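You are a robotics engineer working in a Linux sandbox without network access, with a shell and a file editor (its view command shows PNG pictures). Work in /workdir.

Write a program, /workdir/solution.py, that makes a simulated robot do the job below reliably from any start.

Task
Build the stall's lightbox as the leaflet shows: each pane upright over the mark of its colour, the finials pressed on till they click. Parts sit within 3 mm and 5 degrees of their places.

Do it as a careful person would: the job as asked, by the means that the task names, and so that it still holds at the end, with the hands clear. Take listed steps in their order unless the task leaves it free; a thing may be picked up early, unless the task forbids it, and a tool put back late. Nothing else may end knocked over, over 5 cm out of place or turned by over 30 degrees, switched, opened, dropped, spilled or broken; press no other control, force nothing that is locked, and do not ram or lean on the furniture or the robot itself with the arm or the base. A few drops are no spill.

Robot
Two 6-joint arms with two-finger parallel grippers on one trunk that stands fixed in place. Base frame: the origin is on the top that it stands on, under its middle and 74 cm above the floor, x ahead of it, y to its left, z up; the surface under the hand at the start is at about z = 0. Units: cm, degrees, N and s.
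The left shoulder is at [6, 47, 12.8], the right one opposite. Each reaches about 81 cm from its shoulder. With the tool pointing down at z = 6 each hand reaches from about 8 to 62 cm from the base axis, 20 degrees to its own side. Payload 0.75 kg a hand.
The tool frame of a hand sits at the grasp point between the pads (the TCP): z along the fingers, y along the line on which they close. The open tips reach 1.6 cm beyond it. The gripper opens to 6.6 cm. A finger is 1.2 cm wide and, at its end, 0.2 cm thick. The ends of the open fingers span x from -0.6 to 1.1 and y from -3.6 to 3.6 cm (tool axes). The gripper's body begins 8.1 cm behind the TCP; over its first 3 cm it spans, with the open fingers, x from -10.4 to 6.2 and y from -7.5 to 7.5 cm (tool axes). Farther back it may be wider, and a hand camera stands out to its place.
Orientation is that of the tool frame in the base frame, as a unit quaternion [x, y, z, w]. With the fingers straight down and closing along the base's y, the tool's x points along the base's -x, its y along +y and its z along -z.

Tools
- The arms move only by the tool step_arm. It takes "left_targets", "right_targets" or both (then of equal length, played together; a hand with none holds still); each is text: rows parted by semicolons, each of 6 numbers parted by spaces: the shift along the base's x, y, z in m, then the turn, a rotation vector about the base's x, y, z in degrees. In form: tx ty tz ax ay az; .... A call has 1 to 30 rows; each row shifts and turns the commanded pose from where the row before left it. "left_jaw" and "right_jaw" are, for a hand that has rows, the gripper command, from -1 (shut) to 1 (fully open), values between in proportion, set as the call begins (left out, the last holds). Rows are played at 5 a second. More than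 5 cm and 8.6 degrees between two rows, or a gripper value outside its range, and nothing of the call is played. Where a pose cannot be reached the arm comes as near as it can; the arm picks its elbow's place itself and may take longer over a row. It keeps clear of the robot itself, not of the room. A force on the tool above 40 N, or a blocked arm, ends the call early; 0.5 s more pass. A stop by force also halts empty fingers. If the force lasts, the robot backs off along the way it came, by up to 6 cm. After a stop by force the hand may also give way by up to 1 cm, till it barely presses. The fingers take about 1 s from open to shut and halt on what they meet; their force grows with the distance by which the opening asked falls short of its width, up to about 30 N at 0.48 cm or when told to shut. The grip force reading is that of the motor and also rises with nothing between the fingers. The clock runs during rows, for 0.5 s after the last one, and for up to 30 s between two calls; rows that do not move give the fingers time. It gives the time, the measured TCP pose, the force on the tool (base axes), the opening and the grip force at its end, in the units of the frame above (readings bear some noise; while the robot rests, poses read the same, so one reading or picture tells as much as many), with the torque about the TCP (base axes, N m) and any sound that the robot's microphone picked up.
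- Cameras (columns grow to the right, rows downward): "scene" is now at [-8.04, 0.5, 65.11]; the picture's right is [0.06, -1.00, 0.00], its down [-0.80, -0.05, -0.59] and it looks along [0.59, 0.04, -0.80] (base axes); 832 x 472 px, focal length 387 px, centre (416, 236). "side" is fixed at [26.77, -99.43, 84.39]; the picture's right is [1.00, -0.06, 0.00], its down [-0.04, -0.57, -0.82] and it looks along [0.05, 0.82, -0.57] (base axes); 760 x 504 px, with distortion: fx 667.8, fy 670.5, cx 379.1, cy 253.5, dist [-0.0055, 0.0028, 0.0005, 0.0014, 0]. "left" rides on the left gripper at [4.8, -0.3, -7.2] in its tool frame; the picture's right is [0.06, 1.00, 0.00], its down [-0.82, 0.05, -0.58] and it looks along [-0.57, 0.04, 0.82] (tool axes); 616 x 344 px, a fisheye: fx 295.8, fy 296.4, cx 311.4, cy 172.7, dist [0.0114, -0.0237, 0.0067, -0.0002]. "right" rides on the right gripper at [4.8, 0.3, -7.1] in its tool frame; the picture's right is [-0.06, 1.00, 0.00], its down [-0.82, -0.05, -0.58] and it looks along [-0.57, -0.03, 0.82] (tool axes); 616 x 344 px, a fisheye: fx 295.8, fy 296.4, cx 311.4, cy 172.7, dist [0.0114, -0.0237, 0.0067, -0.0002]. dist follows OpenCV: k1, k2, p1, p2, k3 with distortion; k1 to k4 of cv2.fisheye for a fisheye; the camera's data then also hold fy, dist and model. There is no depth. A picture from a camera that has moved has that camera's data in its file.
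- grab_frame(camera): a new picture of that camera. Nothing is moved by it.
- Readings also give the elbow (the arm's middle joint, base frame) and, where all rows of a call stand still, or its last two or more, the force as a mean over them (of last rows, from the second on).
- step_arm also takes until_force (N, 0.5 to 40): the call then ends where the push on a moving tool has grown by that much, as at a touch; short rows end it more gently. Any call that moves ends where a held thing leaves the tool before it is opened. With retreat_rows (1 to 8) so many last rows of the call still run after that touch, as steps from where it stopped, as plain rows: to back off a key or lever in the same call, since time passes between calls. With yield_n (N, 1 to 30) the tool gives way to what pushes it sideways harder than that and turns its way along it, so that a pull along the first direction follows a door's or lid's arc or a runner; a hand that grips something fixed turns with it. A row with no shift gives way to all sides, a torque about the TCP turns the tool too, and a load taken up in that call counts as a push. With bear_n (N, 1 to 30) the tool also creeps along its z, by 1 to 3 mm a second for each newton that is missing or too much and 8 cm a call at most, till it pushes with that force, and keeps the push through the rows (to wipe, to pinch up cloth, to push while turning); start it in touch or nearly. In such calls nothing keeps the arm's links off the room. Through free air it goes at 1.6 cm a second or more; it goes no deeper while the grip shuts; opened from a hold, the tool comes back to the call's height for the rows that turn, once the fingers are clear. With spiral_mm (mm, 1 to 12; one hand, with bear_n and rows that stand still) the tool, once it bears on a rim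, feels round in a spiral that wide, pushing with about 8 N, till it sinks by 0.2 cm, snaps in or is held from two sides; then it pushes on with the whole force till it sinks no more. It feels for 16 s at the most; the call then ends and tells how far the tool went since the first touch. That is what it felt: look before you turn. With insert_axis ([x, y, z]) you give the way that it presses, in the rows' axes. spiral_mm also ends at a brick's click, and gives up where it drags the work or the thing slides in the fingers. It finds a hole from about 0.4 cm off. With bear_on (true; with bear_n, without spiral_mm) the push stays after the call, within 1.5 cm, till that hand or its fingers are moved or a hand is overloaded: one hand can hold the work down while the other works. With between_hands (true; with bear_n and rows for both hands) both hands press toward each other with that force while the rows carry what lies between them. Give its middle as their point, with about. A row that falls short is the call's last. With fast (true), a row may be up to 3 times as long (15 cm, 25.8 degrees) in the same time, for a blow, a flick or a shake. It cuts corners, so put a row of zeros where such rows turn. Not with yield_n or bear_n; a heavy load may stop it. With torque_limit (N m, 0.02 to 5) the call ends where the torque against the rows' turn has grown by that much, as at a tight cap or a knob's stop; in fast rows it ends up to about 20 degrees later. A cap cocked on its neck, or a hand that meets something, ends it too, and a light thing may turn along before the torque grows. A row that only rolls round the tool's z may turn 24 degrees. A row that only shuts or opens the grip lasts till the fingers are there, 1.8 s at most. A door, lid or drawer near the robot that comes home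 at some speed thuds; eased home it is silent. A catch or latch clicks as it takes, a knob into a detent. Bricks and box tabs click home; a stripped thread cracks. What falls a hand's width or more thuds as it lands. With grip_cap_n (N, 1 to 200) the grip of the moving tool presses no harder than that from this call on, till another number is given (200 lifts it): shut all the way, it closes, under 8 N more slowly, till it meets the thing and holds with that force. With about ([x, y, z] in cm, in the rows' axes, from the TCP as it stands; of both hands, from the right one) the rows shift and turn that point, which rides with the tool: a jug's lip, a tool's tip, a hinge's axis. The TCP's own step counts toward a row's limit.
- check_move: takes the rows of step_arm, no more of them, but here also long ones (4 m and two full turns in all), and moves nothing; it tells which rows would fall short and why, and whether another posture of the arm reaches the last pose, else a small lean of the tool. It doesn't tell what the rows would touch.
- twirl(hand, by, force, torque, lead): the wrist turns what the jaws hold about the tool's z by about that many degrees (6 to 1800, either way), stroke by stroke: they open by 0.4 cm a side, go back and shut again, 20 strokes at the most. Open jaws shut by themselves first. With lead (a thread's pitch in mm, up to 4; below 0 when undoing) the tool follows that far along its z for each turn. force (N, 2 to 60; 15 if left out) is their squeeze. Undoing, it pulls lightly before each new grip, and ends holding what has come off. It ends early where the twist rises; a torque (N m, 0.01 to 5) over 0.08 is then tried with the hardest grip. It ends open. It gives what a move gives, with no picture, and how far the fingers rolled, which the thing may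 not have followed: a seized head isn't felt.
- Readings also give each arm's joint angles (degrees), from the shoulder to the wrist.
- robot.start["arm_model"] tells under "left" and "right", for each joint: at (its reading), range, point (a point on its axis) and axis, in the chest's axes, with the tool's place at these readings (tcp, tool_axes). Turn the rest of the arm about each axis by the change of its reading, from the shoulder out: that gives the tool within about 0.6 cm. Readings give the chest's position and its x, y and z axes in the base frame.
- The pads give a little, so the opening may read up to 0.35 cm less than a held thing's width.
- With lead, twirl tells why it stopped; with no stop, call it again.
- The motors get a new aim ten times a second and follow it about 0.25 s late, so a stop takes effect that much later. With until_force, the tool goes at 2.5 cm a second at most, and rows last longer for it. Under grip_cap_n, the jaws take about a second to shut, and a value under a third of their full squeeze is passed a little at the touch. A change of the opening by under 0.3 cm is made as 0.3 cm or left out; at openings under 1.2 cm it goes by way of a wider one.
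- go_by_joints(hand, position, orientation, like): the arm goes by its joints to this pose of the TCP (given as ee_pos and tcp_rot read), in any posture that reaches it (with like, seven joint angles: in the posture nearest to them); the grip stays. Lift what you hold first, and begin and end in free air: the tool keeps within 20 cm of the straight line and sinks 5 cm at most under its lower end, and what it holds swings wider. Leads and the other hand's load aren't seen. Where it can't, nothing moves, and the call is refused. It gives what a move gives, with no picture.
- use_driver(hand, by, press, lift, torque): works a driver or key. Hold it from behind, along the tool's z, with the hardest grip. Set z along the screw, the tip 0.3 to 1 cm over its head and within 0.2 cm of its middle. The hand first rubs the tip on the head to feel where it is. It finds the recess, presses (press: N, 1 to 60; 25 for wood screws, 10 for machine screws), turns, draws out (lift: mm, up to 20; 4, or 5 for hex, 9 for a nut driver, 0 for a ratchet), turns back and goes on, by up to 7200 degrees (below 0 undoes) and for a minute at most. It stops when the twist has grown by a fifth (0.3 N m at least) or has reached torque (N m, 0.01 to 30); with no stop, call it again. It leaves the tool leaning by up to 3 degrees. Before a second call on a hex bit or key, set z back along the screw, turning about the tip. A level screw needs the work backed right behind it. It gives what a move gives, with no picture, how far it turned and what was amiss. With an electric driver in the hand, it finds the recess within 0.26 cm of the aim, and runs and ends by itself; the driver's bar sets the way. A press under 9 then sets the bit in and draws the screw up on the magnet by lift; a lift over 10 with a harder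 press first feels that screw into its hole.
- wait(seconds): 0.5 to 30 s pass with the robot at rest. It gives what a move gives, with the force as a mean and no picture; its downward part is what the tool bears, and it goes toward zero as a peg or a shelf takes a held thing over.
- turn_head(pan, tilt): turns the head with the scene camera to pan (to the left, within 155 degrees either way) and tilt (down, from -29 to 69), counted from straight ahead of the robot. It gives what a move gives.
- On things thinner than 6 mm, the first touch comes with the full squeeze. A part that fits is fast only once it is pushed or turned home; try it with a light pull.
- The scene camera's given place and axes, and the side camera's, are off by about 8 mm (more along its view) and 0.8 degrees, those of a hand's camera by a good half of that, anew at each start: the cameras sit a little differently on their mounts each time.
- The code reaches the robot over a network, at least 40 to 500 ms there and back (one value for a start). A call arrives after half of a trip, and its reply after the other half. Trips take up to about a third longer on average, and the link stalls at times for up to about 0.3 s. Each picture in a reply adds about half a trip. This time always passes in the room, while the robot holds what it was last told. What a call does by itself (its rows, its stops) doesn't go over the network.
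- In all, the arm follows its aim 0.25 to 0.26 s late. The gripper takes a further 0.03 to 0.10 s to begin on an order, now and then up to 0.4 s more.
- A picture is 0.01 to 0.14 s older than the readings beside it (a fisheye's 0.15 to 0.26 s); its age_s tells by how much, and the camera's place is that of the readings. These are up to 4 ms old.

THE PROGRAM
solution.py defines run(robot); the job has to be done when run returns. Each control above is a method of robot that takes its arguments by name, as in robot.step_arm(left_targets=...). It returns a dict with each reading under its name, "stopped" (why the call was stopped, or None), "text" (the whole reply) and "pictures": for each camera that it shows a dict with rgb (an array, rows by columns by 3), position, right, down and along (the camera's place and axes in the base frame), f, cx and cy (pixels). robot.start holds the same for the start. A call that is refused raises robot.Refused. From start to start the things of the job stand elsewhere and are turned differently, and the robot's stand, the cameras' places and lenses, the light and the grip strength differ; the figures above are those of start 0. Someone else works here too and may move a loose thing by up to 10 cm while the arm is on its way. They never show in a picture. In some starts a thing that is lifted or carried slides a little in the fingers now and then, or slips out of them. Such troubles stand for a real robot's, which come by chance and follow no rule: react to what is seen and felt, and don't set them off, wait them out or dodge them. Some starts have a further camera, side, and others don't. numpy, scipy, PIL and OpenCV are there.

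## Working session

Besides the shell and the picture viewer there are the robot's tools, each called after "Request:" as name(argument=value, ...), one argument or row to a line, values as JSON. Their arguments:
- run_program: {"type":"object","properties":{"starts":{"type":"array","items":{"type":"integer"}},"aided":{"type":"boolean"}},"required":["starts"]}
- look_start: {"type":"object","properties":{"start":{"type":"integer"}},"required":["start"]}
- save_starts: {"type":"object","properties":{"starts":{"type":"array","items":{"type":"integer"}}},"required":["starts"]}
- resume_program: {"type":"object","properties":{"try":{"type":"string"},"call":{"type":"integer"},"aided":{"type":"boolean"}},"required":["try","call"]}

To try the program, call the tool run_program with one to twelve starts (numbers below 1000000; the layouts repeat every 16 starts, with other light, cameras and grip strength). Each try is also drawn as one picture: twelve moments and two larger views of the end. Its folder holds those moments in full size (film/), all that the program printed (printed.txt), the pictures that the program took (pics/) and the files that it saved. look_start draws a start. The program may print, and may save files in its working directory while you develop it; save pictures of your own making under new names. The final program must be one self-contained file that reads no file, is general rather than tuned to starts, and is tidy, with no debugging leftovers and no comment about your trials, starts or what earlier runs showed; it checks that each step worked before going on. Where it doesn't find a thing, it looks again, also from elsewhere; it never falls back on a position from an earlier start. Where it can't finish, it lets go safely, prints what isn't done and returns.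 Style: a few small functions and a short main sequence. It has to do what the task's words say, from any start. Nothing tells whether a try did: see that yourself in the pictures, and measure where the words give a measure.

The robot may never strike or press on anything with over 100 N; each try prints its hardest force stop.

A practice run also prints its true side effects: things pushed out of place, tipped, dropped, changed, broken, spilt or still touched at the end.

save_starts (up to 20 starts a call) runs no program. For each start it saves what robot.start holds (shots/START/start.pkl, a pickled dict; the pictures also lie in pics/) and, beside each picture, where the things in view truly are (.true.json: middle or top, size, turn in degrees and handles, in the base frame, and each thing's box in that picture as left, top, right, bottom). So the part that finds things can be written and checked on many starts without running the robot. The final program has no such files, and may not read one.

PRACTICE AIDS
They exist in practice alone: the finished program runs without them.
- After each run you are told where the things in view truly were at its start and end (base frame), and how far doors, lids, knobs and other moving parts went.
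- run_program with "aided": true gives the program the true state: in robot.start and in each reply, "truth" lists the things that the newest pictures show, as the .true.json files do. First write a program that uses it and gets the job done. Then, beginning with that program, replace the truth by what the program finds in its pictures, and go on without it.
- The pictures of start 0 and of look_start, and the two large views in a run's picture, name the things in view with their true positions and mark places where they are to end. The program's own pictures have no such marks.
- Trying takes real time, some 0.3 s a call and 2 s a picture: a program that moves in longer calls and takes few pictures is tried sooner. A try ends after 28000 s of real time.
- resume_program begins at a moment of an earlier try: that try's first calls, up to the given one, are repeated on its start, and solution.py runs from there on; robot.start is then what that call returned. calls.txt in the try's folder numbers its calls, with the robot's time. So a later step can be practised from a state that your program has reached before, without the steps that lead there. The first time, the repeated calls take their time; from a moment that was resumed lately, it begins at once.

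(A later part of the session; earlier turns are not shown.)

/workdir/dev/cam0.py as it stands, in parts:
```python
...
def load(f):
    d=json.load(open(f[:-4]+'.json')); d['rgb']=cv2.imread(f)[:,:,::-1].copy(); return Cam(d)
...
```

```bash
mkdir -p /workdir/src; cd /workdir; cat > src/a_geom.py <<'E'
"""Builds the stall lightbox: candle, posts, panes, roof, finials.

Units are cm and degrees. Poses are 4x4 matrices in the plinth's frame: its origin is on the
table under the plinth's middle, its axes run along the plinth's sides. The plinth also serves
as the target on which both arms and their cameras are calibrated.
"""
import copy
import itertools

import cv2
import numpy as np
from scipy.ndimage import gaussian_filter1d
from scipy.optimize import least_squares
from scipy.spatial.transform import Rotation

X, Y, Z = np.eye(3)
inv, norm = np.linalg.inv, np.linalg.norm


class Trouble(Exception):
    """A step did not work out."""


# ---------------------------------------------------------------- geometry

def shift(x=0.0, y=0.0, z=0.0):
    T = np.eye(4)
    T[:3, 3] = x, y, z
    return T


def turn(axis, degrees):
    """Turn about axis 0, 1 or 2; an array of angles gives an array of poses."""
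    a = np.radians(degrees)
    T = np.zeros(np.shape(a) + (4, 4)) + np.eye(4)
    i, j = (axis + 1) % 3, (axis + 2) % 3
    T[..., i, i] = T[..., j, j] = np.cos(a)
    T[..., j, i], T[..., i, j] = np.sin(a), -np.sin(a)
    return T


def nudge(v):
    """Pose from a shift and a rotation vector in degrees."""
    T = shift(*v[:3])
    T[:3, :3] = cv2.Rodrigues(np.radians(np.array(v[3:6], float)))[0]
    return T


def unnudge(T):
    return np.r_[T[:3, 3], Rotation.from_matrix(T[:3, :3]).as_rotvec(degrees=True)]


def gap_between(A, B):
    """Shift and turn, in the outer axes, that take pose A to pose B."""
    return np.r_[B[:3, 3] - A[:3, 3], unnudge(B @ inv(A))[3:]]


def moved(T, v):
    """Pose T shifted, and turned about its own origin, in the outer axes."""
    return shift(*T[:3, 3]) @ nudge(v) @ shift(*-T[:3, 3]) @ T


def apply(T, points):
    return np.asarray(points, float) @ T[:3, :3].T + T[:3, 3]


def unit(v):
    return v / (norm(v, axis=-1, keepdims=True) + 1e-12)


def angle(a, b):
    return np.degrees(np.arccos(np.clip(unit(a) @ unit(b), -1, 1)))


def heading(v):
    return np.degrees(np.arctan2(v[1], v[0]))


def box_distance(points, boxes):
    """Distances of points (..., 3) from boxes, each a pose and three half sizes: (..., boxes)."""
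    T = np.array([b[0] for b in boxes])
    local = (points @ np.hstack(T[:, :3, :3])).reshape(points.shape[:-1] + (-1, 3))
    out = np.abs(local - np.einsum('bi,bij->bj', T[:, :3, 3], T[:, :3, :3])) - [b[1] for b in boxes]
    return norm(np.maximum(out, 0), axis=-1) + np.minimum(out.max(-1), 0)


DOWN = turn(1, 180)
E
cat > src/b_arm.py <<'E'


# ---------------------------------------------------------------- the arms

SIDES = {'left': 1, 'right': -1}
SHOULDER = (6.0, 47.0, 12.8)
CRANK, UPPER_ARM, FOREARM, HAND = 5.955, 30.0, 30.0, 20.0
JOINT_RANGE = np.array([[-100, 120], [-70, 66], [22, 165], [-165, 165], [16, 121], [-168, 168]])
OPEN = 6.6
# Spheres (x, y, z, radius) in the tool frame: rail, motor and wrist, camera, bracket.
HAND_BALLS = np.array([[x, y, -9.9, 1.9] for x in (-1.3, 1.3) for y in (-5.7, -3, 0, 3, 5.7)]
                      + [[0, 0, z, 3.8] for z in (-13, -16.5, -20)]
                      + [[5.2, 0, -8.2, 1.7], [3.6, 0, -10.5, 1.5], [-4.5, 0, -12.5, 2.4]]
                      + [[-7.9, y, z, 2.6] for y in (-0.8, 0.8) for z in (-10.7, -12.6)])
# The same for one finger, with y counted from its pad.
FINGER_BALLS = np.array([[0, 0.15, 1.1, 0.5], [0, 0.3, 0.3, 0.6], [0.3, 0.5, -0.8, 0.7], [-0.3, 0.5, -0.8, 0.7],
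                         [0.6, 0.8, -2.2, 0.9], [-0.6, 0.8, -2.2, 0.9], [1.1, 1.2, -4, 1.2],
                         [-1.1, 1.2, -4, 1.2], [1.3, 1.6, -6.4, 1.7], [-1.3, 1.6, -6.4, 1.7]])
# How far joint zeros, the camera's mount and the arm's foot may be off.
CALIBRATION_SPREAD = np.r_[1.2, 1, 1, 2.5, 1.5, 1.5, [0.5] * 3, [0.5] * 3, 0.8, 0.8, 0.2, 0.3, 0.3, 1]


def links(side, q):
    """Poses of the shoulder, the elbow and the tool in the base frame, for one or many postures."""
    q = np.moveaxis(np.asarray(q, float), -1, 0)
    shoulder = shift(SHOULDER[0], side * SHOULDER[1], SHOULDER[2]) @ turn(2, -side * q[0]) @ turn(1, q[1])
    elbow = shoulder @ shift(CRANK, 0, UPPER_ARM) @ turn(1, q[2])
    wrist = elbow @ shift(z=FOREARM) @ turn(2, -side * q[3]) @ turn(1, q[4]) @ turn(2, -side * q[5])
    return shoulder, elbow, wrist @ shift(z=HAND)


def joints(side, T):
    """The elbow-up posture for a tool pose in the base frame; NaN where it is out of reach."""
    w = T[:3, 3] - HAND * T[:3, 2] - np.multiply(SHOULDER, (1, side, 1))
    upper, kink = np.hypot(CRANK, UPPER_ARM), np.arctan2(CRANK, UPPER_ARM)
    cos = (w @ w - upper ** 2 - FOREARM ** 2) / (2 * upper * FOREARM)
    if not abs(cos) <= 1:
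        return np.full(6, np.nan)
    bend = np.arccos(cos)
    lean = np.arctan2(np.hypot(w[0], w[1]), w[2]) - np.arctan2(FOREARM * np.sin(bend), upper + FOREARM * cos)
    W = (turn(2, heading(w)) @ turn(1, np.degrees(lean + bend))).T @ T
    return np.degrees([-side * np.arctan2(w[1], w[0]), lean - kink, bend + kink,
                       -side * np.arctan2(W[1, 2], W[0, 2]), np.arccos(np.clip(W[2, 2], -1, 1)),
                       -side * np.arctan2(W[2, 1], -W[2, 0])])


def slack(q):
    """Degrees left to the nearest joint limit; negative where the posture is not allowed."""
    left = np.minimum(q - JOINT_RANGE[:, 0], JOINT_RANGE[:, 1] - q).min()
    return left if np.isfinite(left) else -99.0


def read_pose(reply, name):
    T = shift(*reply[name + '_ee_pos'])
    T[:3, :3] = Rotation.from_quat(reply[name + '_tcp_rot']).as_matrix()
    return T


def camera_pose(picture):
    T = shift(*picture['position'])
    T[:3, :3] = Rotation.from_matrix(np.column_stack([picture[k] for k in ('right', 'down', 'along')])).as_matrix()
    return T


class Arm:
    """One arm: its calibrated kinematics, its commanded and measured joints, and what it holds."""

    def __init__(self, robot, name):
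        self.robot, self.name, self.side = robot, name, SIDES[name]
        self.read(robot.start)
        self.aim = self.q.copy()
        self.base = np.eye(4)
        self.nominal_mount = inv(read_pose(robot.start, name)) @ camera_pose(robot.start['pictures'][name])
        self.error = np.zeros(18)
        self.sightings, self.finger_sightings = [], []
        self.held, self.grip = None, None

    def read(self, reply):
        told = np.array(reply[self.name + '_joint angles'])[[0, 1, 3, 4, 5, 6]]
        fine = joints(self.side, read_pose(reply, self.name))
        self.q = fine if np.abs(fine - told).max() < 1 else told
        self.gap = reply[self.name + '_finger_gap']
        self.force = np.array(reply[self.name + '_force'])
        self.text = reply['text']

    def foot(self, error=None):
        return nudge((self.error if error is None else error)[12:]) @ self.base

    def mount(self, error=None):
        return self.nominal_mount @ nudge((self.error if error is None else error)[6:12])

    def tool(self, q=None, error=None):
        q, error = self.q if q is None else q, self.error if error is None else error
        return self.foot(error) @ links(self.side, q + error[:6])[2]

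    def posture(self, T):
        return joints(self.side, inv(self.foot()) @ T) - self.error[:6]

    def load_pose(self):
        return self.tool() @ self.grip

    def balls(self, q, gap=None, load=None):
        """Centres (postures, n, 3) and radii (n) of spheres that cover the arm and a load."""
        finger = FINGER_BALLS + [0, (self.gap if gap is None else gap) / 2, 0, 0]
        hand = np.vstack([finger, finger * [1, -1, 1, 1], HAND_BALLS] + ([] if load is None else [load]))
        sets = (np.array([[1.5, 0, z, 4.5] for z in (10, 17, 24, 30)]),
                np.array([[0, 0, z, 3.8] for z in (0, 5, 10, 15, 20, 25)]), hand)
        poses = links(self.side, np.atleast_2d(q) + self.error[:6])
        centres = [np.einsum('kij,nj->kni', (self.foot() @ T)[:, :3], np.c_[b[:, :3], np.ones(len(b))])
                   for T, b in zip(poses, sets)]
        return np.concatenate(centres, 1), np.vstack(sets)[:, 3]

    def play(self, postures, opening=None, **options):
        """Send postures as rows, one after the other."""
        if not np.isfinite(postures).all():
            raise Trouble('a pose is out of reach')
        poses = links(self.side, np.vstack([self.aim, postures]))[2]
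        rows = [' '.join('%.7f' % v for v in gap_between(a, b) / [100, 100, 100, 1, 1, 1])
                for a, b in zip(poses, poses[1:])]
        if opening is not None:
            options[self.name + '_jaw'] = float(np.clip(2 * opening / OPEN - 1, -1, 1))
        for i in range(0, len(rows), 30):
            reply = self.robot.step_arm(**{self.name + '_targets': '; '.join(rows[i:i + 30])}, **options)
            self.read(reply)
            if reply['stopped'] or 'out of reach' in reply['text']:
                self.aim = self.q.copy()
                raise Trouble('the %s arm was stopped: %s' % (self.name, reply['stopped']))
        self.aim = np.array(postures[-1], float)

    def follow(self, corners, speed=1.0, **options):
        """Move through postures along straight lines in joint space, easing in and out."""
        corners = np.vstack([self.aim, corners])
        dense = np.vstack([np.linspace(a, b, 40, endpoint=False) for a, b in zip(corners, corners[1:])] + [corners[-1]])
        T = links(self.side, dense)[2]
        turned = np.degrees(norm(np.diff(T[:, :3, :3], axis=0), axis=(1, 2))) / np.sqrt(2)
        cost = np.max([norm(np.diff(T[:, :3, 3], axis=0), axis=1) / 3.5, turned / 6.4,
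                       np.abs(np.diff(dense, axis=0)).max(1) / 9], axis=0)
        way = np.r_[0, np.cumsum(cost + 1e-9)] / speed
        steps = np.r_[0.5, np.ones(max(0, int(np.ceil(way[-1] - 1)))), 0.5]
        marks = np.cumsum(steps) / steps.sum() * way[-1]
        self.play(np.column_stack([np.interp(marks, way, column) for column in dense.T]), **options)

    def line(self, T, step=1.5, lead=0.0):
        """Postures along the straight line from the aim to T; lead is added to each."""
        start = self.tool(self.aim - lead)
        v = gap_between(start, T)
        n = max(1, int(np.ceil(max(norm(v[:3]) / step, norm(v[3:]) / 5))))
        return np.array([self.posture(moved(start, v * i / n)) + lead for i in range(1, n + 1)])

    def jaws(self, opening, rows=5, **options):
        self.play([self.aim] * rows, opening, **options)
E
cat > src/c_parts.py <<'E'


# ---------------------------------------------------------------- the kit

BOARD_TOP, PLINTH_TOP = 0.8, 3.9
BOARD_HALF, PLINTH_HALF, PITCH = (16.0, 40.0), 7.4, 5.45
TENON, POST_BODY, PIN = 1.5, 12.6, 2.0
PANE_SIZE = (0.4, 10.0, 12.5)
EAVES = PLINTH_TOP + POST_BODY


def block(x, y, z0, z1, at=(0, 0)):
    """A box with half sizes x and y that reaches from z0 to z1."""
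    return shift(at[0], at[1], (z0 + z1) / 2), np.array([x, y, (z1 - z0) / 2])


# A part's origin is the middle of its foot, with z up when it is in place.
BLOCKS = {
    'candle': [block(1.8, 1.8, 0, 4.6), block(0.5, 0.5, 4.6, 6.7)],
    'post': [block(0.9, 0.9, TENON, TENON + POST_BODY), block(0.6, 0.6, 0, TENON),
             block(0.3, 0.3, TENON + POST_BODY, TENON + POST_BODY + PIN)],
    'pane': [block(PANE_SIZE[0] / 2, PANE_SIZE[1] / 2, 0, PANE_SIZE[2])],
    'roof': [block(7.5, 7.5, 0, 0.6), block(3.8, 3.8, 0.6, 2.0), block(2.2, 2.2, 2.0, 3.2), block(1, 1, 3.2, 5.4)],
    'finial': [block(0.8, 0.8, 0, 2.6)],
}


class Part:
    def __init__(self, kind, pose, colour=None):
        self.kind, self.pose, self.colour, self.placed = kind, pose, colour, False

    def __str__(self):
        return '%s %s' % (self.colour, self.kind) if self.kind == 'pane' else self.kind

    def boxes(self):
        return [(self.pose @ T, half) for T, half in BLOCKS[self.kind]]

    def balls(self, grip):
        """Spheres that cover the part, in the frame of a tool that holds it with that grip."""
        rows = []
        for T, half in BLOCKS[self.kind]:
            r = np.clip(half.min(), 0.7, 1.8)
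            axes = [np.linspace(-1, 1, int(np.ceil(h / r / 1.2))) * (h - r) if h > 1.2 * r else [0] for h in half]
            rows += [np.r_[apply(grip @ T, p), r] for p in itertools.product(*axes)]
        return np.array(rows)


FURNITURE = [block(100, 150, -10, 0), block(*BOARD_HALF, 0, BOARD_TOP), block(7.8, 7.8, 0, PLINTH_TOP),
             (shift(17, 0, 0) @ turn(1, 32) @ shift(3, 0, 20), np.array([3, 26, 20])),
             block(5, 150, 0, 120, (43, 0)), block(13, 11, 0, 9, (-2, -54))]
E
cat > dev/mk.sh <<'E'
#!/bin/bash
# mk.sh [dev files...]: solution.py = sources + practice-only files
cd /workdir; cat src/*.py "$@" > solution.py; python3 -m py_compile solution.py
E
chmod +x dev/mk.sh
cat > dev/t7.py <<'E'
import glob,pickle
exec(''.join(open(f).read() for f in sorted(glob.glob('src/*.py'))))
np.set_printoptions(suppress=True,linewidth=160,precision=1)
class Fake: pass
rb=Fake(); rb.start=pickle.load(open('shots/0/start.pkl','rb'))
A={h:Arm(rb,h) for h in SIDES}
def options(name,picks,goals,grips):
    out={}
    for a in A.values():
        for gi,goal in enumerate(goals):
          for key,G in grips:
            qs=[a.posture(T@G) for T in picks+goal]
            s=min(slack(q) for q in qs)
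            if s>0: out.setdefault((a.name[0],gi),[]).append((key,int(s)))
    print(name)
    for k,v in out.items():
        d={}
        for (yaw,t),s in v: d.setdefault(yaw,[]).append(t)
        print('    ',k,{y:(min(t),max(t),len(t)) for y,t in d.items()})
for y in (-3,12):
    for a in A.values(): a.base=shift(-36.8,-y,0)
    print('=== y',y)
    grips=[((yaw,t),shift(z=12.6)@turn(2,yaw)@turn(1,t)@DOWN) for yaw in (0,90,180,270) for t in range(-70,71,10)]
    for k,yaw,(sx,sy,gy) in ((3,180,(1,1,180)),(2,90,(1,-1,90)),(1,180,(-1,1,270)),(0,90,(-1,-1,0))):
        P=shift(8.5,15+6*k,0.9)@turn(2,yaw); G=shift(sx*PITCH,sy*PITCH,2.4)@turn(2,gy)
        options(f'post {k} yaw {yaw} -> {sx,sy}',[P,shift(z=4)@P],[[G,shift(z=4)@G]],[((y2+yaw)%360 and ((y2+yaw)%360,t) or (0,t),g) for (y2,t),g in grips])
    grips=[((yaw,t),shift(z=11.3)@turn(2,yaw)@shift(x=-3.5*np.clip(t/50,-1,1)*-1*-1*-1*-1)@turn(1,t)@DOWN) for yaw in (90,270) for t in range(-80,81,10)]
    grips=[((yaw,t),shift(z=11.3)@turn(2,yaw)@shift(x=3.5*np.clip(t/50,-1,1))@turn(1,t)@DOWN) for yaw in (90,270) for t in range(-80,81,10)]
    for col,px,py,a in (('pink',9.7,-19,90),('yellow',-1.8,-19,0),('orange',-1.8,-32.5,-90),('green',9.7,-32.5,180)):
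        P=shift(px,py,0.8); G=turn(2,a)@shift(PITCH,0,3.9)
        options(col,[P,shift(z=4)@P],[[g,shift(z=13.6)@g] for g in (G,G@turn(2,180))],grips)
    grips=[((yaw,t),shift(z=4.4)@turn(2,yaw)@turn(1,t)@DOWN) for yaw in range(0,360,45) for t in range(-50,51,10)]
    P=shift(-5,31,0.8); G=shift(z=EAVES)
    options('roof',[P,shift(z=4)@P],[[g,shift(z=3)@g] for g in (G,)],grips)
E
timeout 200 python3 dev/t7.py
```

```text
=== y -3
post 3 yaw 180 -> (1, 1)
     ('l', 0) {180: (20, 70, 6), 270: (-70, -20, 6), 0: (-70, -20, 6), 90: (20, 70, 6)}
post 2 yaw 90 -> (1, -1)
     ('l', 0) {90: (40, 70, 4), 180: (70, 70, 1), 270: (-70, -40, 4), 0: (-70, -70, 1)}
post 1 yaw 180 -> (-1, 1)
     ('l', 0) {180: (-20, 10, 4), 270: (-70, 10, 9), 0: (-10, 20, 4), 90: (-10, 70, 9)}
post 0 yaw 90 -> (-1, -1)
     ('l', 0) {180: (20, 70, 6), 0: (-70, -20, 6)}
     ('r', 0) {90: (-70, -60, 2), 270: (60, 70, 2)}
pink
     ('r', 1) {90: (-80, -50, 4), 270: (50, 80, 4)}
yellow
     ('l', 0) {90: (50, 80, 4), 270: (-80, -50, 4)}
     ('r', 0) {90: (-80, -30, 6), 270: (30, 80, 6)}
     ('r', 1) {90: (30, 40, 2), 270: (-40, -30, 2)}
orange
     ('r', 0) {90: (-80, -10, 8), 270: (10, 80, 8)}
     ('r', 1) {90: (10, 70, 7), 270: (-70, -10, 7)}
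green
     ('r', 0) {90: (10, 70, 7), 270: (-70, -10, 7)}
     ('r', 1) {90: (-80, -10, 8), 270: (10, 80, 8)}
roof
     ('l', 0) {0: (-50, -40, 2), 90: (30, 50, 3), 135: (20, 30, 2), 180: (40, 50, 2), 270: (-50, -30, 3), 315: (-30, -20, 2)}
=== y 12
post 3 yaw 180 -> (1, 1)
     ('l', 0) {270: (-70, 30, 11), 0: (-40, 20, 7), 90: (-30, 70, 11)}
post 2 yaw 90 -> (1, -1)
     ('l', 0) {90: (0, 70, 8), 180: (10, 70, 6), 270: (-70, 0, 8), 0: (-70, 0, 7)}
post 1 yaw 180 -> (-1, 1)
     ('l', 0) {180: (-30, 40, 8), 270: (-70, 40, 12), 0: (-40, 30, 8), 90: (-40, 70, 12)}
post 0 yaw 90 -> (-1, -1)
     ('l', 0) {90: (-50, 30, 9), 180: (-20, 70, 10), 270: (-30, 50, 9), 0: (-70, 20, 10)}
pink
     ('l', 0) {90: (40, 80, 5), 270: (-80, -40, 5)}
yellow
     ('l', 0) {90: (20, 80, 7), 270: (-80, -20, 7)}
     ('r', 0) {90: (-80, -60, 3), 270: (60, 80, 3)}
orange
     ('l', 1) {90: (50, 80, 4), 270: (-80, -50, 4)}
     ('r', 0) {90: (-80, -70, 2), 270: (70, 80, 2)}
green
     ('r', 1) {90: (-80, -40, 5), 270: (40, 80, 5)}
roof
     ('l', 0) {0: (-30, 10, 5), 45: (-50, 50, 11), 90: (-10, 50, 7), 180: (20, 30, 2), 225: (-50, 50, 11), 270: (-50, 10, 7), 315: (-50, 10, 7)}
```

```bash
cd /workdir; python3 -c "
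import cv2,numpy as np
def c(n,x0,y0,x1,y1,s):
    i=cv2.imread(f'runs/003_start0/pics/{n}.png')[y0:y1,x0:x1]
    i=(255*(i/255.)**0.5).astype(np.uint8)
    return cv2.resize(i,None,fx=s,fy=s,interpolation=cv2.INTER_CUBIC)
a=c('029_left',130,100,490,260,3.5); b=c('032_left',130,100,490,220,3.5)
cv2.imwrite('v.png',np.vstack([a,b]))
"
```

```text
(no output)
```

View /workdir/v.png

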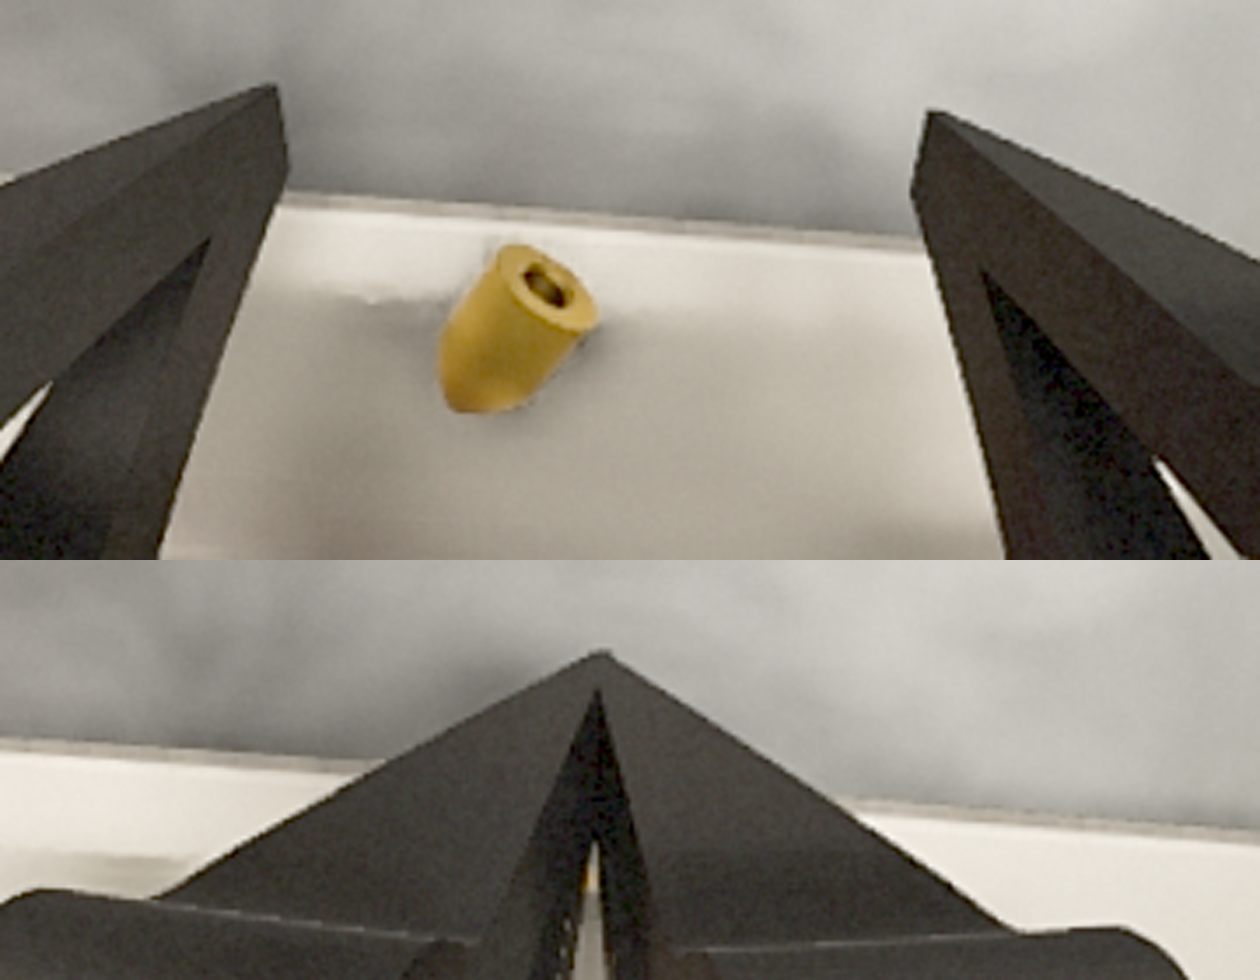

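```bash
cd /workdir; cat > src/d_vision.py <<'E'


# ---------------------------------------------------------------- seeing

# Hue and its tolerance, then the ranges of saturation and of brightness relative to white.
PAINTS = {
    'red': (0, 14, 0.5, 9, 0.1, 9), 'brass': (39, 14, 0.5, 9, 0.12, 9), 'wood': (15, 180, -9, 0.8, -9, 0.52),
    'black': (0, 180, -9, 9, -9, 0.3), 'wax': (45, 180, -9, 0.3, 0.45, 9), 'pink': (328, 22, 0.16, 0.6, 0.3, 9),
    'yellow': (54, 10, 0.27, 0.75, 0.3, 9), 'orange': (33, 11, 0.5, 9, 0.3, 9), 'green': (98, 28, 0.3, 9, 0.2, 9),
}


def likeness(rgb, paint):
    """How well white-balanced colours match a paint, from 0 to 1."""
    hsv = cv2.cvtColor(np.float32(rgb).reshape(1, -1, 3), cv2.COLOR_RGB2HSV).reshape(rgb.shape)
    hue, tolerance, s0, s1, v0, v1 = PAINTS[paint]
    h, s, v = np.moveaxis(hsv, -1, 0)
    off = np.abs((h - hue + 180) % 360 - 180)
    score = np.min([(tolerance - off) / 6 + (tolerance == 180), (s - s0) / 0.12, (s1 - s) / 0.12,
                    (v - v0) / 0.1, (v1 - v) / 0.1], axis=0)
    score = np.clip(score + 0.5, 0, 1)
    return score * (1 - likeness(rgb, 'red') * (v > 0.3)) if paint == 'wood' else score


class View:
    """A white-balanced picture with the pose of its camera."""

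    def __init__(self, picture, pose, spread, arm=None):
        rgb = np.float32(picture['rgb'])
        few = rgb[::4, ::4].reshape(-1, 3)
        self.rgb = rgb / np.median(few[few.min(1) >= np.percentile(few.min(1), 84)], axis=0)
        self.pose, self.spread, self.arm = pose, np.array(spread, float), arm
        self.focal = np.array([picture['f'], picture.get('fy', picture['f'])])
        self.centre = np.array([picture['cx'], picture['cy']])
        self.bend = np.r_[picture['dist'][3::-1], 1] if picture.get('model') == 'fisheye' else None
        self.balls, self.boxes = np.zeros((0, 4)), []

    @property
    def eye(self):
        return self.pose[:3, 3]

    def pixels(self, points):
        v = (points - self.eye) @ self.pose[:3, :3]
        if self.bend is None:
            return v[..., :2] / np.maximum(v[..., 2:], 1e-3) * self.focal + self.centre
        t = np.arctan2(norm(v[..., :2], axis=-1), v[..., 2])
        return unit(v[..., :2]) * (t * np.polyval(self.bend, np.minimum(t * t, 2)))[..., None] * self.focal + self.centre

    def rays(self, pixels):
        w = (np.asarray(pixels, float) - self.centre) / self.focal
        r = norm(w, axis=-1, keepdims=True)
        t = np.arctan(r) if self.bend is None else r
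        for _ in range(0 if self.bend is None else 5):
            t = r / np.polyval(self.bend, t * t)
        return np.concatenate([unit(w) * np.sin(t), np.cos(t)], -1) @ self.pose[:3, :3].T

    def on_level(self, pixels, z):
        rays = self.rays(pixels)
        return self.eye + rays * (z - self.eye[2]) / np.minimum(rays[..., 2:], -1e-3)

    def colours(self, pixels):
        flat = np.float32(pixels).reshape(-1, 2)
        flat = np.pad(flat, ((0, -len(flat) % 1000 + 1000), (0, 0))).reshape(-1, 1000, 2)
        found = cv2.remap(self.rgb, flat, None, cv2.INTER_LINEAR, borderMode=cv2.BORDER_REPLICATE)
        return found.reshape(-1, 3)[:pixels.size // 2].reshape(pixels.shape[:-1] + (3,))

    def frames(self, pixels, margin=6):
        inside = (pixels > margin) & (pixels < np.array(self.rgb.shape[1::-1]) - margin)
        return inside.all(-1) & ((self.bend is None) | (norm(pixels - self.centre, axis=-1) < 300))

    def shows(self, points, boxes=()):
        """Which points are in the picture and not behind an arm or a box."""
        rays, ranges = unit(points - self.eye), norm(points - self.eye, axis=1)
        to_ball = self.balls[:, :3] - self.eye
        along = rays @ to_ball.T
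        hidden = ((along > 0) & (along < ranges[:, None] + 1)
                  & ((to_ball ** 2).sum(1) - along ** 2 < self.balls[:, 3] ** 2)).any(1)
        for T, half in boxes:
            eye, slope = apply(inv(T), self.eye), 1 / (rays @ T[:3, :3] + 1e-9)
            near, far = (-half + 0.04 - eye) * slope, (half - 0.04 - eye) * slope
            enter, leave = np.minimum(near, far).max(1), np.maximum(near, far).min(1)
            hidden |= (enter < leave) & (enter > 0) & (enter < ranges - 0.1)
        return self.frames(self.pixels(points)) & ~hidden


def along_edges(view, pose, starts, ends, spacing=4.0):
    """Points about `spacing` pixels apart on edges, and the edges' directions there."""
    lengths = norm(view.pixels(apply(pose, ends)) - view.pixels(apply(pose, starts)), axis=1)
    reach = np.r_[0, np.cumsum(np.minimum(lengths, 400))]
    marks = np.arange(spacing / 2, reach[-1], spacing)
    i = np.searchsorted(reach, marks) - 1
    share = (marks - reach[i]) / (reach[i + 1] - reach[i])
    keep = (lengths[i] < 12) | (np.minimum(share, 1 - share) * lengths[i] > 2)
    return (starts[i] + share[:, None] * (ends - starts)[i])[keep], unit(ends - starts)[i][keep]


def silhouette(view, pose, vertices):
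    """Edges round a convex solid as the camera sees it, with the solid on their right in the picture."""
    v = apply(inv(view.pose) @ pose, vertices)
    ahead = unit(unit(v).mean(0))
    right = unit(np.cross(Y, ahead))
    flat = np.c_[v @ right, v @ np.cross(ahead, right)] / (v @ ahead)[:, None]
    hull = cv2.convexHull(np.float32(flat * 1000), returnPoints=False)[:, 0]
    return vertices[hull], vertices[np.roll(hull, -1)]


def normals_in(view, points, directions):
    """Pixels of edge points, and the normals there that point away from the edge's right."""
    pixels = view.pixels(points)
    tangents = unit(view.pixels(points + 0.02 * directions) - pixels)
    return pixels, tangents[:, ::-1] * [1, -1]


def outline(view, thing, others=()):
    """The thing's visible edges: (points in its own frame, directions, paint on their right) each."""
    found = []
    for starts, ends, paint, boxes in thing.edges(view):
        points, directions = along_edges(view, thing.pose, starts, ends)
        if len(points):
            seen = view.shows(apply(thing.pose, points), boxes + [b for o in others if o is not thing for b in o.boxes()])
            if seen.any():
                found.append((points[seen], directions[seen], paint))
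    return found


def trace(view, thing, others, reach):
    """Finds the thing's edges within `reach` pixels: points, pixels found, normals, and how many were sought."""
    found, sought = [(np.zeros((0, 3)), np.zeros((0, 2)), np.zeros((0, 2)))], 0
    steps = np.arange(-reach - 3, reach + 3.01, 0.5)
    for points, directions, paint in outline(view, thing, others):
        pixels, normals = normals_in(view, apply(thing.pose, points), directions @ thing.pose[:3, :3].T)
        line = pixels[:, None] + steps[:, None] * normals[:, None]
        profile = np.mean([view.colours(line + d * normals[:, None, ::-1] * [1, -1]) for d in (-1.3, 0, 1.3)], axis=0)
        slope = norm(gaussian_filter1d(profile, 1.6, axis=1, order=1), axis=2) * 2
        match = likeness(profile, paint)
        before, at, after = slope[:, 4:-6], slope[:, 5:-5], slope[:, 6:-4]
        score = (at >= before) * (at > after) * (match[:, :-10] - match[:, 10:]) * np.minimum(at / 0.06, 1)
        rows, best = np.arange(len(points)), (score * (1 - 0.4 * (steps[5:-5] / reach) ** 2)).argmax(1)
        a, b, c = before[rows, best], at[rows, best], after[rows, best]
        offset = steps[5 + best] + 0.25 * (a - c) / np.minimum(a - 2 * b + c, -1e-9)
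        good = score[rows, best] > 0.3
        found.append((points[good], (pixels + offset[:, None] * normals)[good], normals[good]))
        sought += len(points)
    return [np.vstack(column) for column in zip(*found)] + [sought]


def adjust(views, things, others=(), reaches=(6, 3, 2)):
    """Moves cameras and things, within their spreads, till the things' edges fit the pictures.

    Each gets `doubt`, the covariance of its pose; each thing also `fit`, the share of its edge
    points that lie on an edge in the pictures, and `support`, their number.
    """
    items = list(views) + list(things)
    begin = [item.pose for item in items]
    prior = [inv(np.diag(i.spread ** 2) if np.ndim(i.spread) == 1 else i.spread) for i in items]
    slots = {id(item): slice(6 * k, 6 * k + 6) for k, item in enumerate(items)}
    for reach in reaches:
        traced = [(v, t, *trace(v, t, list(things) + list(others), reach)) for v in views for t in things]
        for _ in range(3):
            H, g = np.zeros((6 * len(items),) * 2), np.zeros(6 * len(items))
            for item, start, weight in zip(items, begin, prior):
                s = slots[id(item)]
                H[s, s], g[s] = weight, weight @ gap_between(item.pose, start)
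            hits = {id(t): np.zeros(2) for t in things}
            for view, thing, points, targets, normals, sought in traced:
                P = apply(thing.pose, points)
                at = view.pixels(P + np.vstack([np.zeros(3), np.eye(3) * 0.01])[:, None])
                miss = ((targets - at[0]) * normals).sum(1)
                slope = ((at[1:] - at[0]) * normals).sum(2).T / 0.01
                J = np.zeros((len(P), len(g)))
                for item, sign in ((thing, 1), (view, -1)):
                    J[:, slots[id(item)]] = sign * np.c_[slope, np.radians(np.cross(P - item.pose[:3, 3], slope))]
                weight = 1.5 / (1 + (miss / (0.3 * reach)) ** 2)
                H += J.T @ (J * weight[:, None])
                g += J.T @ (miss * weight)
                hits[id(thing)] += (np.abs(miss) < 1.3).sum(), sought
            step = np.linalg.solve(H, g)
            for item in items:
                item.pose = moved(item.pose, step[slots[id(item)]])
    covariance = inv(H)
    for item in items:
        item.doubt = covariance[slots[id(item)], slots[id(item)]]
    for thing in things:
        thing.support, thing.fit = hits[id(thing)][0], hits[id(thing)][0] / max(1, hits[id(thing)][1])


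def contrast(view, thing, others, offsets, depth=3.0):
    """For each shift of the thing, how much more its paint shows inside its edges than outside."""
    total, count = np.zeros(len(offsets)), 1e-9
    for points, directions, paint in outline(view, thing, others):
        P = apply(thing.pose, points[::2])
        normals = normals_in(view, P, directions[::2] @ thing.pose[:3, :3].T)[1]
        pixels = view.pixels(P + offsets[:, None])
        inside, outside = (likeness(view.colours(pixels + d * normals), paint) for d in (-depth, depth))
        total, count = total + (inside - outside).sum(1), count + len(P)
    return total / count


def grid(step, *extents):
    """Shifts a step apart, up to these extents along x, y and z."""
    return np.array(list(itertools.product(*[np.arange(-int(e / step), int(e / step) + 1) * step for e in extents])))


def square(half_x, half_y, z, T=np.eye(4), inward=True):
    """Edges of a level rectangle; seen from above, its inside (or else its outside) is on their right."""
    corners = apply(T, [[half_x, half_y, z], [half_x, -half_y, z], [-half_x, -half_y, z], [-half_x, half_y, z]])
    corners = corners if inward else corners[::-1]
    return corners, np.roll(corners, -1, axis=0)


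class Plinth:
    """The plinth as a target: the edges of its colour marks, its sockets and its far sides."""
    pose, spread = np.eye(4), np.full(6, 1e-4)

    def boxes(self):
        return [block(PLINTH_HALF, PLINTH_HALF, 0, PLINTH_TOP)]

    def edges(self, view):
        quarters = turn(2, np.arange(4) * 90.0)
        pieces = [square(0.57, 3.6, PLINTH_TOP, Q @ shift(6.59), False) for Q in quarters]
        pieces += [square(0.62, 0.62, PLINTH_TOP, Q @ shift(PITCH, PITCH), False) for Q in quarters]
        starts, ends = square(PLINTH_HALF, PLINTH_HALF, PLINTH_TOP)
        far = (starts + ends)[:, :2] @ apply(inv(self.pose), view.eye)[:2] < 2 * PLINTH_HALF * 5
        pieces.append((starts[far], ends[far]))
        return [(*map(np.vstack, zip(*pieces)), 'red', [])]


# The outline of a fingertip as its own camera sees it, in the tool frame, with y counted from the pad.
FINGERTIP = np.array([[1.5, 1.6, -1.6], [0.6, 0.15, 1.6], [-0.6, 0.0, 1.6], [-1.9, 0.1, -1.6]])


class Fingertips:
    spread = np.r_[[0.8] * 3, [0.3] * 3]

    def __init__(self, pose, gap):
        self.pose, self.gap = pose, gap

    def boxes(self):
        return []

    def edges(self, view):
        line = FINGERTIP + [0, self.gap / 2, 0]
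        other = line[::-1] * [1, -1, 1]
        return [(np.vstack([line[1:], other[1:]]), np.vstack([line[:-1], other[:-1]]), 'black', [])]
E
cat > dev/lib.py <<'E'
import glob,pickle,json,sys,os,time
exec(''.join(open(f).read() for f in sorted(glob.glob('/workdir/src/*.py'))))
np.set_printoptions(suppress=True,linewidth=170,precision=2)
exec(open('/workdir/dev/draw.py').read())
def loadpic(f):
    d=json.load(open(f[:-4]+'.json')); d['rgb']=cv2.imread(f)[:,:,::-1].copy(); return d
def sheet(ims,cols,out='/workdir/v.png'):
    h=max(i.shape[0] for i in ims); w=max(i.shape[1] for i in ims)
    ims=[np.pad(i,((0,h-i.shape[0]),(0,w-i.shape[1]),(0,0))) for i in ims]
    while len(ims)%cols: ims.append(np.zeros_like(ims[0]))
    cv2.imwrite(out,np.vstack([np.hstack(ims[i:i+cols]) for i in range(0,len(ims),cols)]))
E
cat > dev/draw.py <<'E'
def draw(view,things,others=(),s=2,reach=2,label=''):
    im=cv2.resize(np.uint8(np.clip(view.rgb[:,:,::-1]*0.9,0,1)**0.8*255),None,fx=s,fy=s,interpolation=cv2.INTER_CUBIC)
    al=list(things)+list(others)
    for t in things:
        for pts,dirs,paint in outline(view,t,al):
            for u in view.pixels(apply(t.pose,pts)): cv2.circle(im,tuple(np.int32(((u+0.5)*s-0.5)*16)),14,(255,0,255),-1,cv2.LINE_AA,4)
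        pts,tg,n,_=trace(view,t,al,reach)
        if len(pts):
            u=view.pixels(apply(t.pose,pts)); ok=abs(((tg-u)*n).sum(1))<1.3
            for v in u[ok]: cv2.circle(im,tuple(np.int32(((v+0.5)*s-0.5)*16)),16,(255,255,0),-1,cv2.LINE_AA,4)
    if view.bend is not None and view.pose[2,1]>0: im=cv2.rotate(im,cv2.ROTATE_180)
    cv2.putText(im,label,(4,14),0,0.5,(0,255,255),1)
    return im
E
cat > dev/t8.py <<'E'
exec(open('dev/lib.py').read())
G=[];ims=[]
for s in range(16):
    st=pickle.load(open(f'shots/{s}/start.pkl','rb'))
    for h in SIDES:
        sd=SIDES[h]; r=unit(np.array([0.06*sd,0.998,0])); a=np.array([-0.574,0.0345*sd,0.818]); a=unit(a-r*(r@a))
        M=shift(4.75,-0.29*sd,-7.09); M[:3,:3]=np.column_stack([r,np.cross(a,r),a])
        v=View(st['pictures'][h],M,[1e-4]*6); f=Fingertips(np.eye(4),6.6)
        o=grid(0.2,1.2,1.2,1.6); c=contrast(v,f,[],o,5); f.pose=shift(*o[c.argmax()])
        adjust([v],[f],reaches=(10,6,3,2))
        print(s,h,unnudge(f.pose),round(c.max(),2),round(f.fit,2),f.support)
        if len(ims)<6: ims.append(draw(v,[f],s=1))
        if f.fit>0.4: G.append((v,f,trace(v,f,[],4)))
print(np.mean([unnudge(f.pose) for v,f,_ in G],0),np.std([unnudge(f.pose) for v,f,_ in G],0))
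sheet(ims,3)
E
timeout 300 python3 dev/t8.py
```

```text
0 left [-0.39 -0.54  0.26  0.24 -0.07 -0.52] 0.73 0.35 35.0
0 right [ 0.87 -0.08 -1.38 -0.23  0.47  0.53] 0.56 0.2 26.0
1 left [ 0.23  0.07 -1.18 -0.05  0.39  0.  ] 0.74 0.3 36.0
1 right [-0.04 -0.44  0.59  0.26  0.06 -0.41] 0.55 0.27 26.0
2 left [ 0.4  -0.05 -0.98 -0.1   0.23  0.16] 0.76 0.27 33.0
2 right [ 0.42  0.12 -0.37 -0.22  0.08  0.49] 0.61 0.26 29.0
3 left [-0.51 -0.27  0.89  0.17  0.28 -0.33] 0.61 0.28 26.0
3 right [ 0.47 -0.21 -1.19 -0.12  0.17  0.18] 0.58 0.27 33.0
4 left [ 0.23  0.39 -1.19 -0.13  0.19  0.14] 0.8 0.26 32.0
4 right [ 0.08  0.14  0.42 -0.3   0.02  0.73] 0.6 0.27 27.0
5 left [ 0.18 -0.15 -0.85 -0.06  0.38 -0.05] 0.74 0.29 34.0
5 right [ 0.34  0.53  0.29 -0.17  0.31  0.46] 0.64 0.3 31.0
6 left [ 0.62 -0.54 -0.52  0.07  0.3  -0.31] 0.67 0.28 32.0
6 right [ 0.25  0.07 -0.18 -0.01  0.16  0.1 ] 0.66 0.3 33.0
7 left [ 0.59  0.   -1.65  0.04  0.13 -0.15] 0.72 0.24 32.0
7 right [ 0.53  0.16 -0.66  0.01  0.3   0.  ] 0.68 0.25 29.0
8 left [-0.4  -0.16  0.52  0.03  0.12 -0.17] 0.76 0.33 32.0
8 right [ 0.66 -0.41 -0.94 -0.19  0.18  0.3 ] 0.7 0.31 37.0
9 left [ 0.44  0.59 -1.35 -0.18  0.4   0.41] 0.61 0.25 31.0
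9 right [-0.07 -0.18  0.02 -0.17  0.11  0.24] 0.65 0.34 35.0
10 left [ 0.43 -0.57 -1.01  0.09  0.23 -0.33] 0.72 0.3 37.0
10 right [ 1.08  0.8  -0.81  0.07  0.03  0.06] 0.57 0.24 29.0
11 left [ 0.85  0.03 -1.02  0.15  0.24 -0.25] 0.7 0.27 34.0
11 right [ 0.49 -0.23 -0.67  0.16  0.27 -0.09] 0.76 0.27 31.0
12 left [ 0.52 -0.33 -0.29  0.2   0.23 -0.45] 0.73 0.3 34.0
12 right [ 0.39 -0.14 -0.96  0.01 -0.07  0.04] 0.61 0.28 33.0
13 left [ 0.73 -0.09 -0.85 -0.07  0.11  0.16] 0.69 0.26 31.0
13 right [ 0.89  0.62 -1.48 -0.39  0.35  0.89] 0.47 0.23 31.0
14 left [ 0.57  0.1  -1.    0.03  0.16 -0.03] 0.7 0.27 33.0
14 right [ 0.23  0.42 -1.09 -0.08  0.08  0.27] 0.54 0.25 30.0
15 left [ 0.46 -0.15 -1.1   0.17  0.32 -0.29] 0.79 0.28 35.0
15 right [ 0.62 -0.05 -1.24 -0.07  0.17  0.29] 0.67 0.28 35.0
nan nan
numpy/_core/fromnumeric.py:3860: RuntimeWarning: Mean of empty slice.
  return _methods._mean(a, axis=axis, dtype=dtype,
numpy/_core/_methods.py:144: RuntimeWarning: invalid value encountered in scalar divide
  ret = ret.dtype.type(ret / rcount)
numpy/_core/_methods.py:222: RuntimeWarning: Degrees of freedom <= 0 for slice
  ret = _var(a, axis=axis, dtype=dtype, out=out, ddof=ddof,
numpy/_core/_methods.py:180: RuntimeWarning: invalid value encountered in divide
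  arrmean = um.true_divide(arrmean, div, out=arrmean,
numpy/_core/_methods.py:214: RuntimeWarning: invalid value encountered in scalar divide
  ret = ret.dtype.type(ret / rcount)
```

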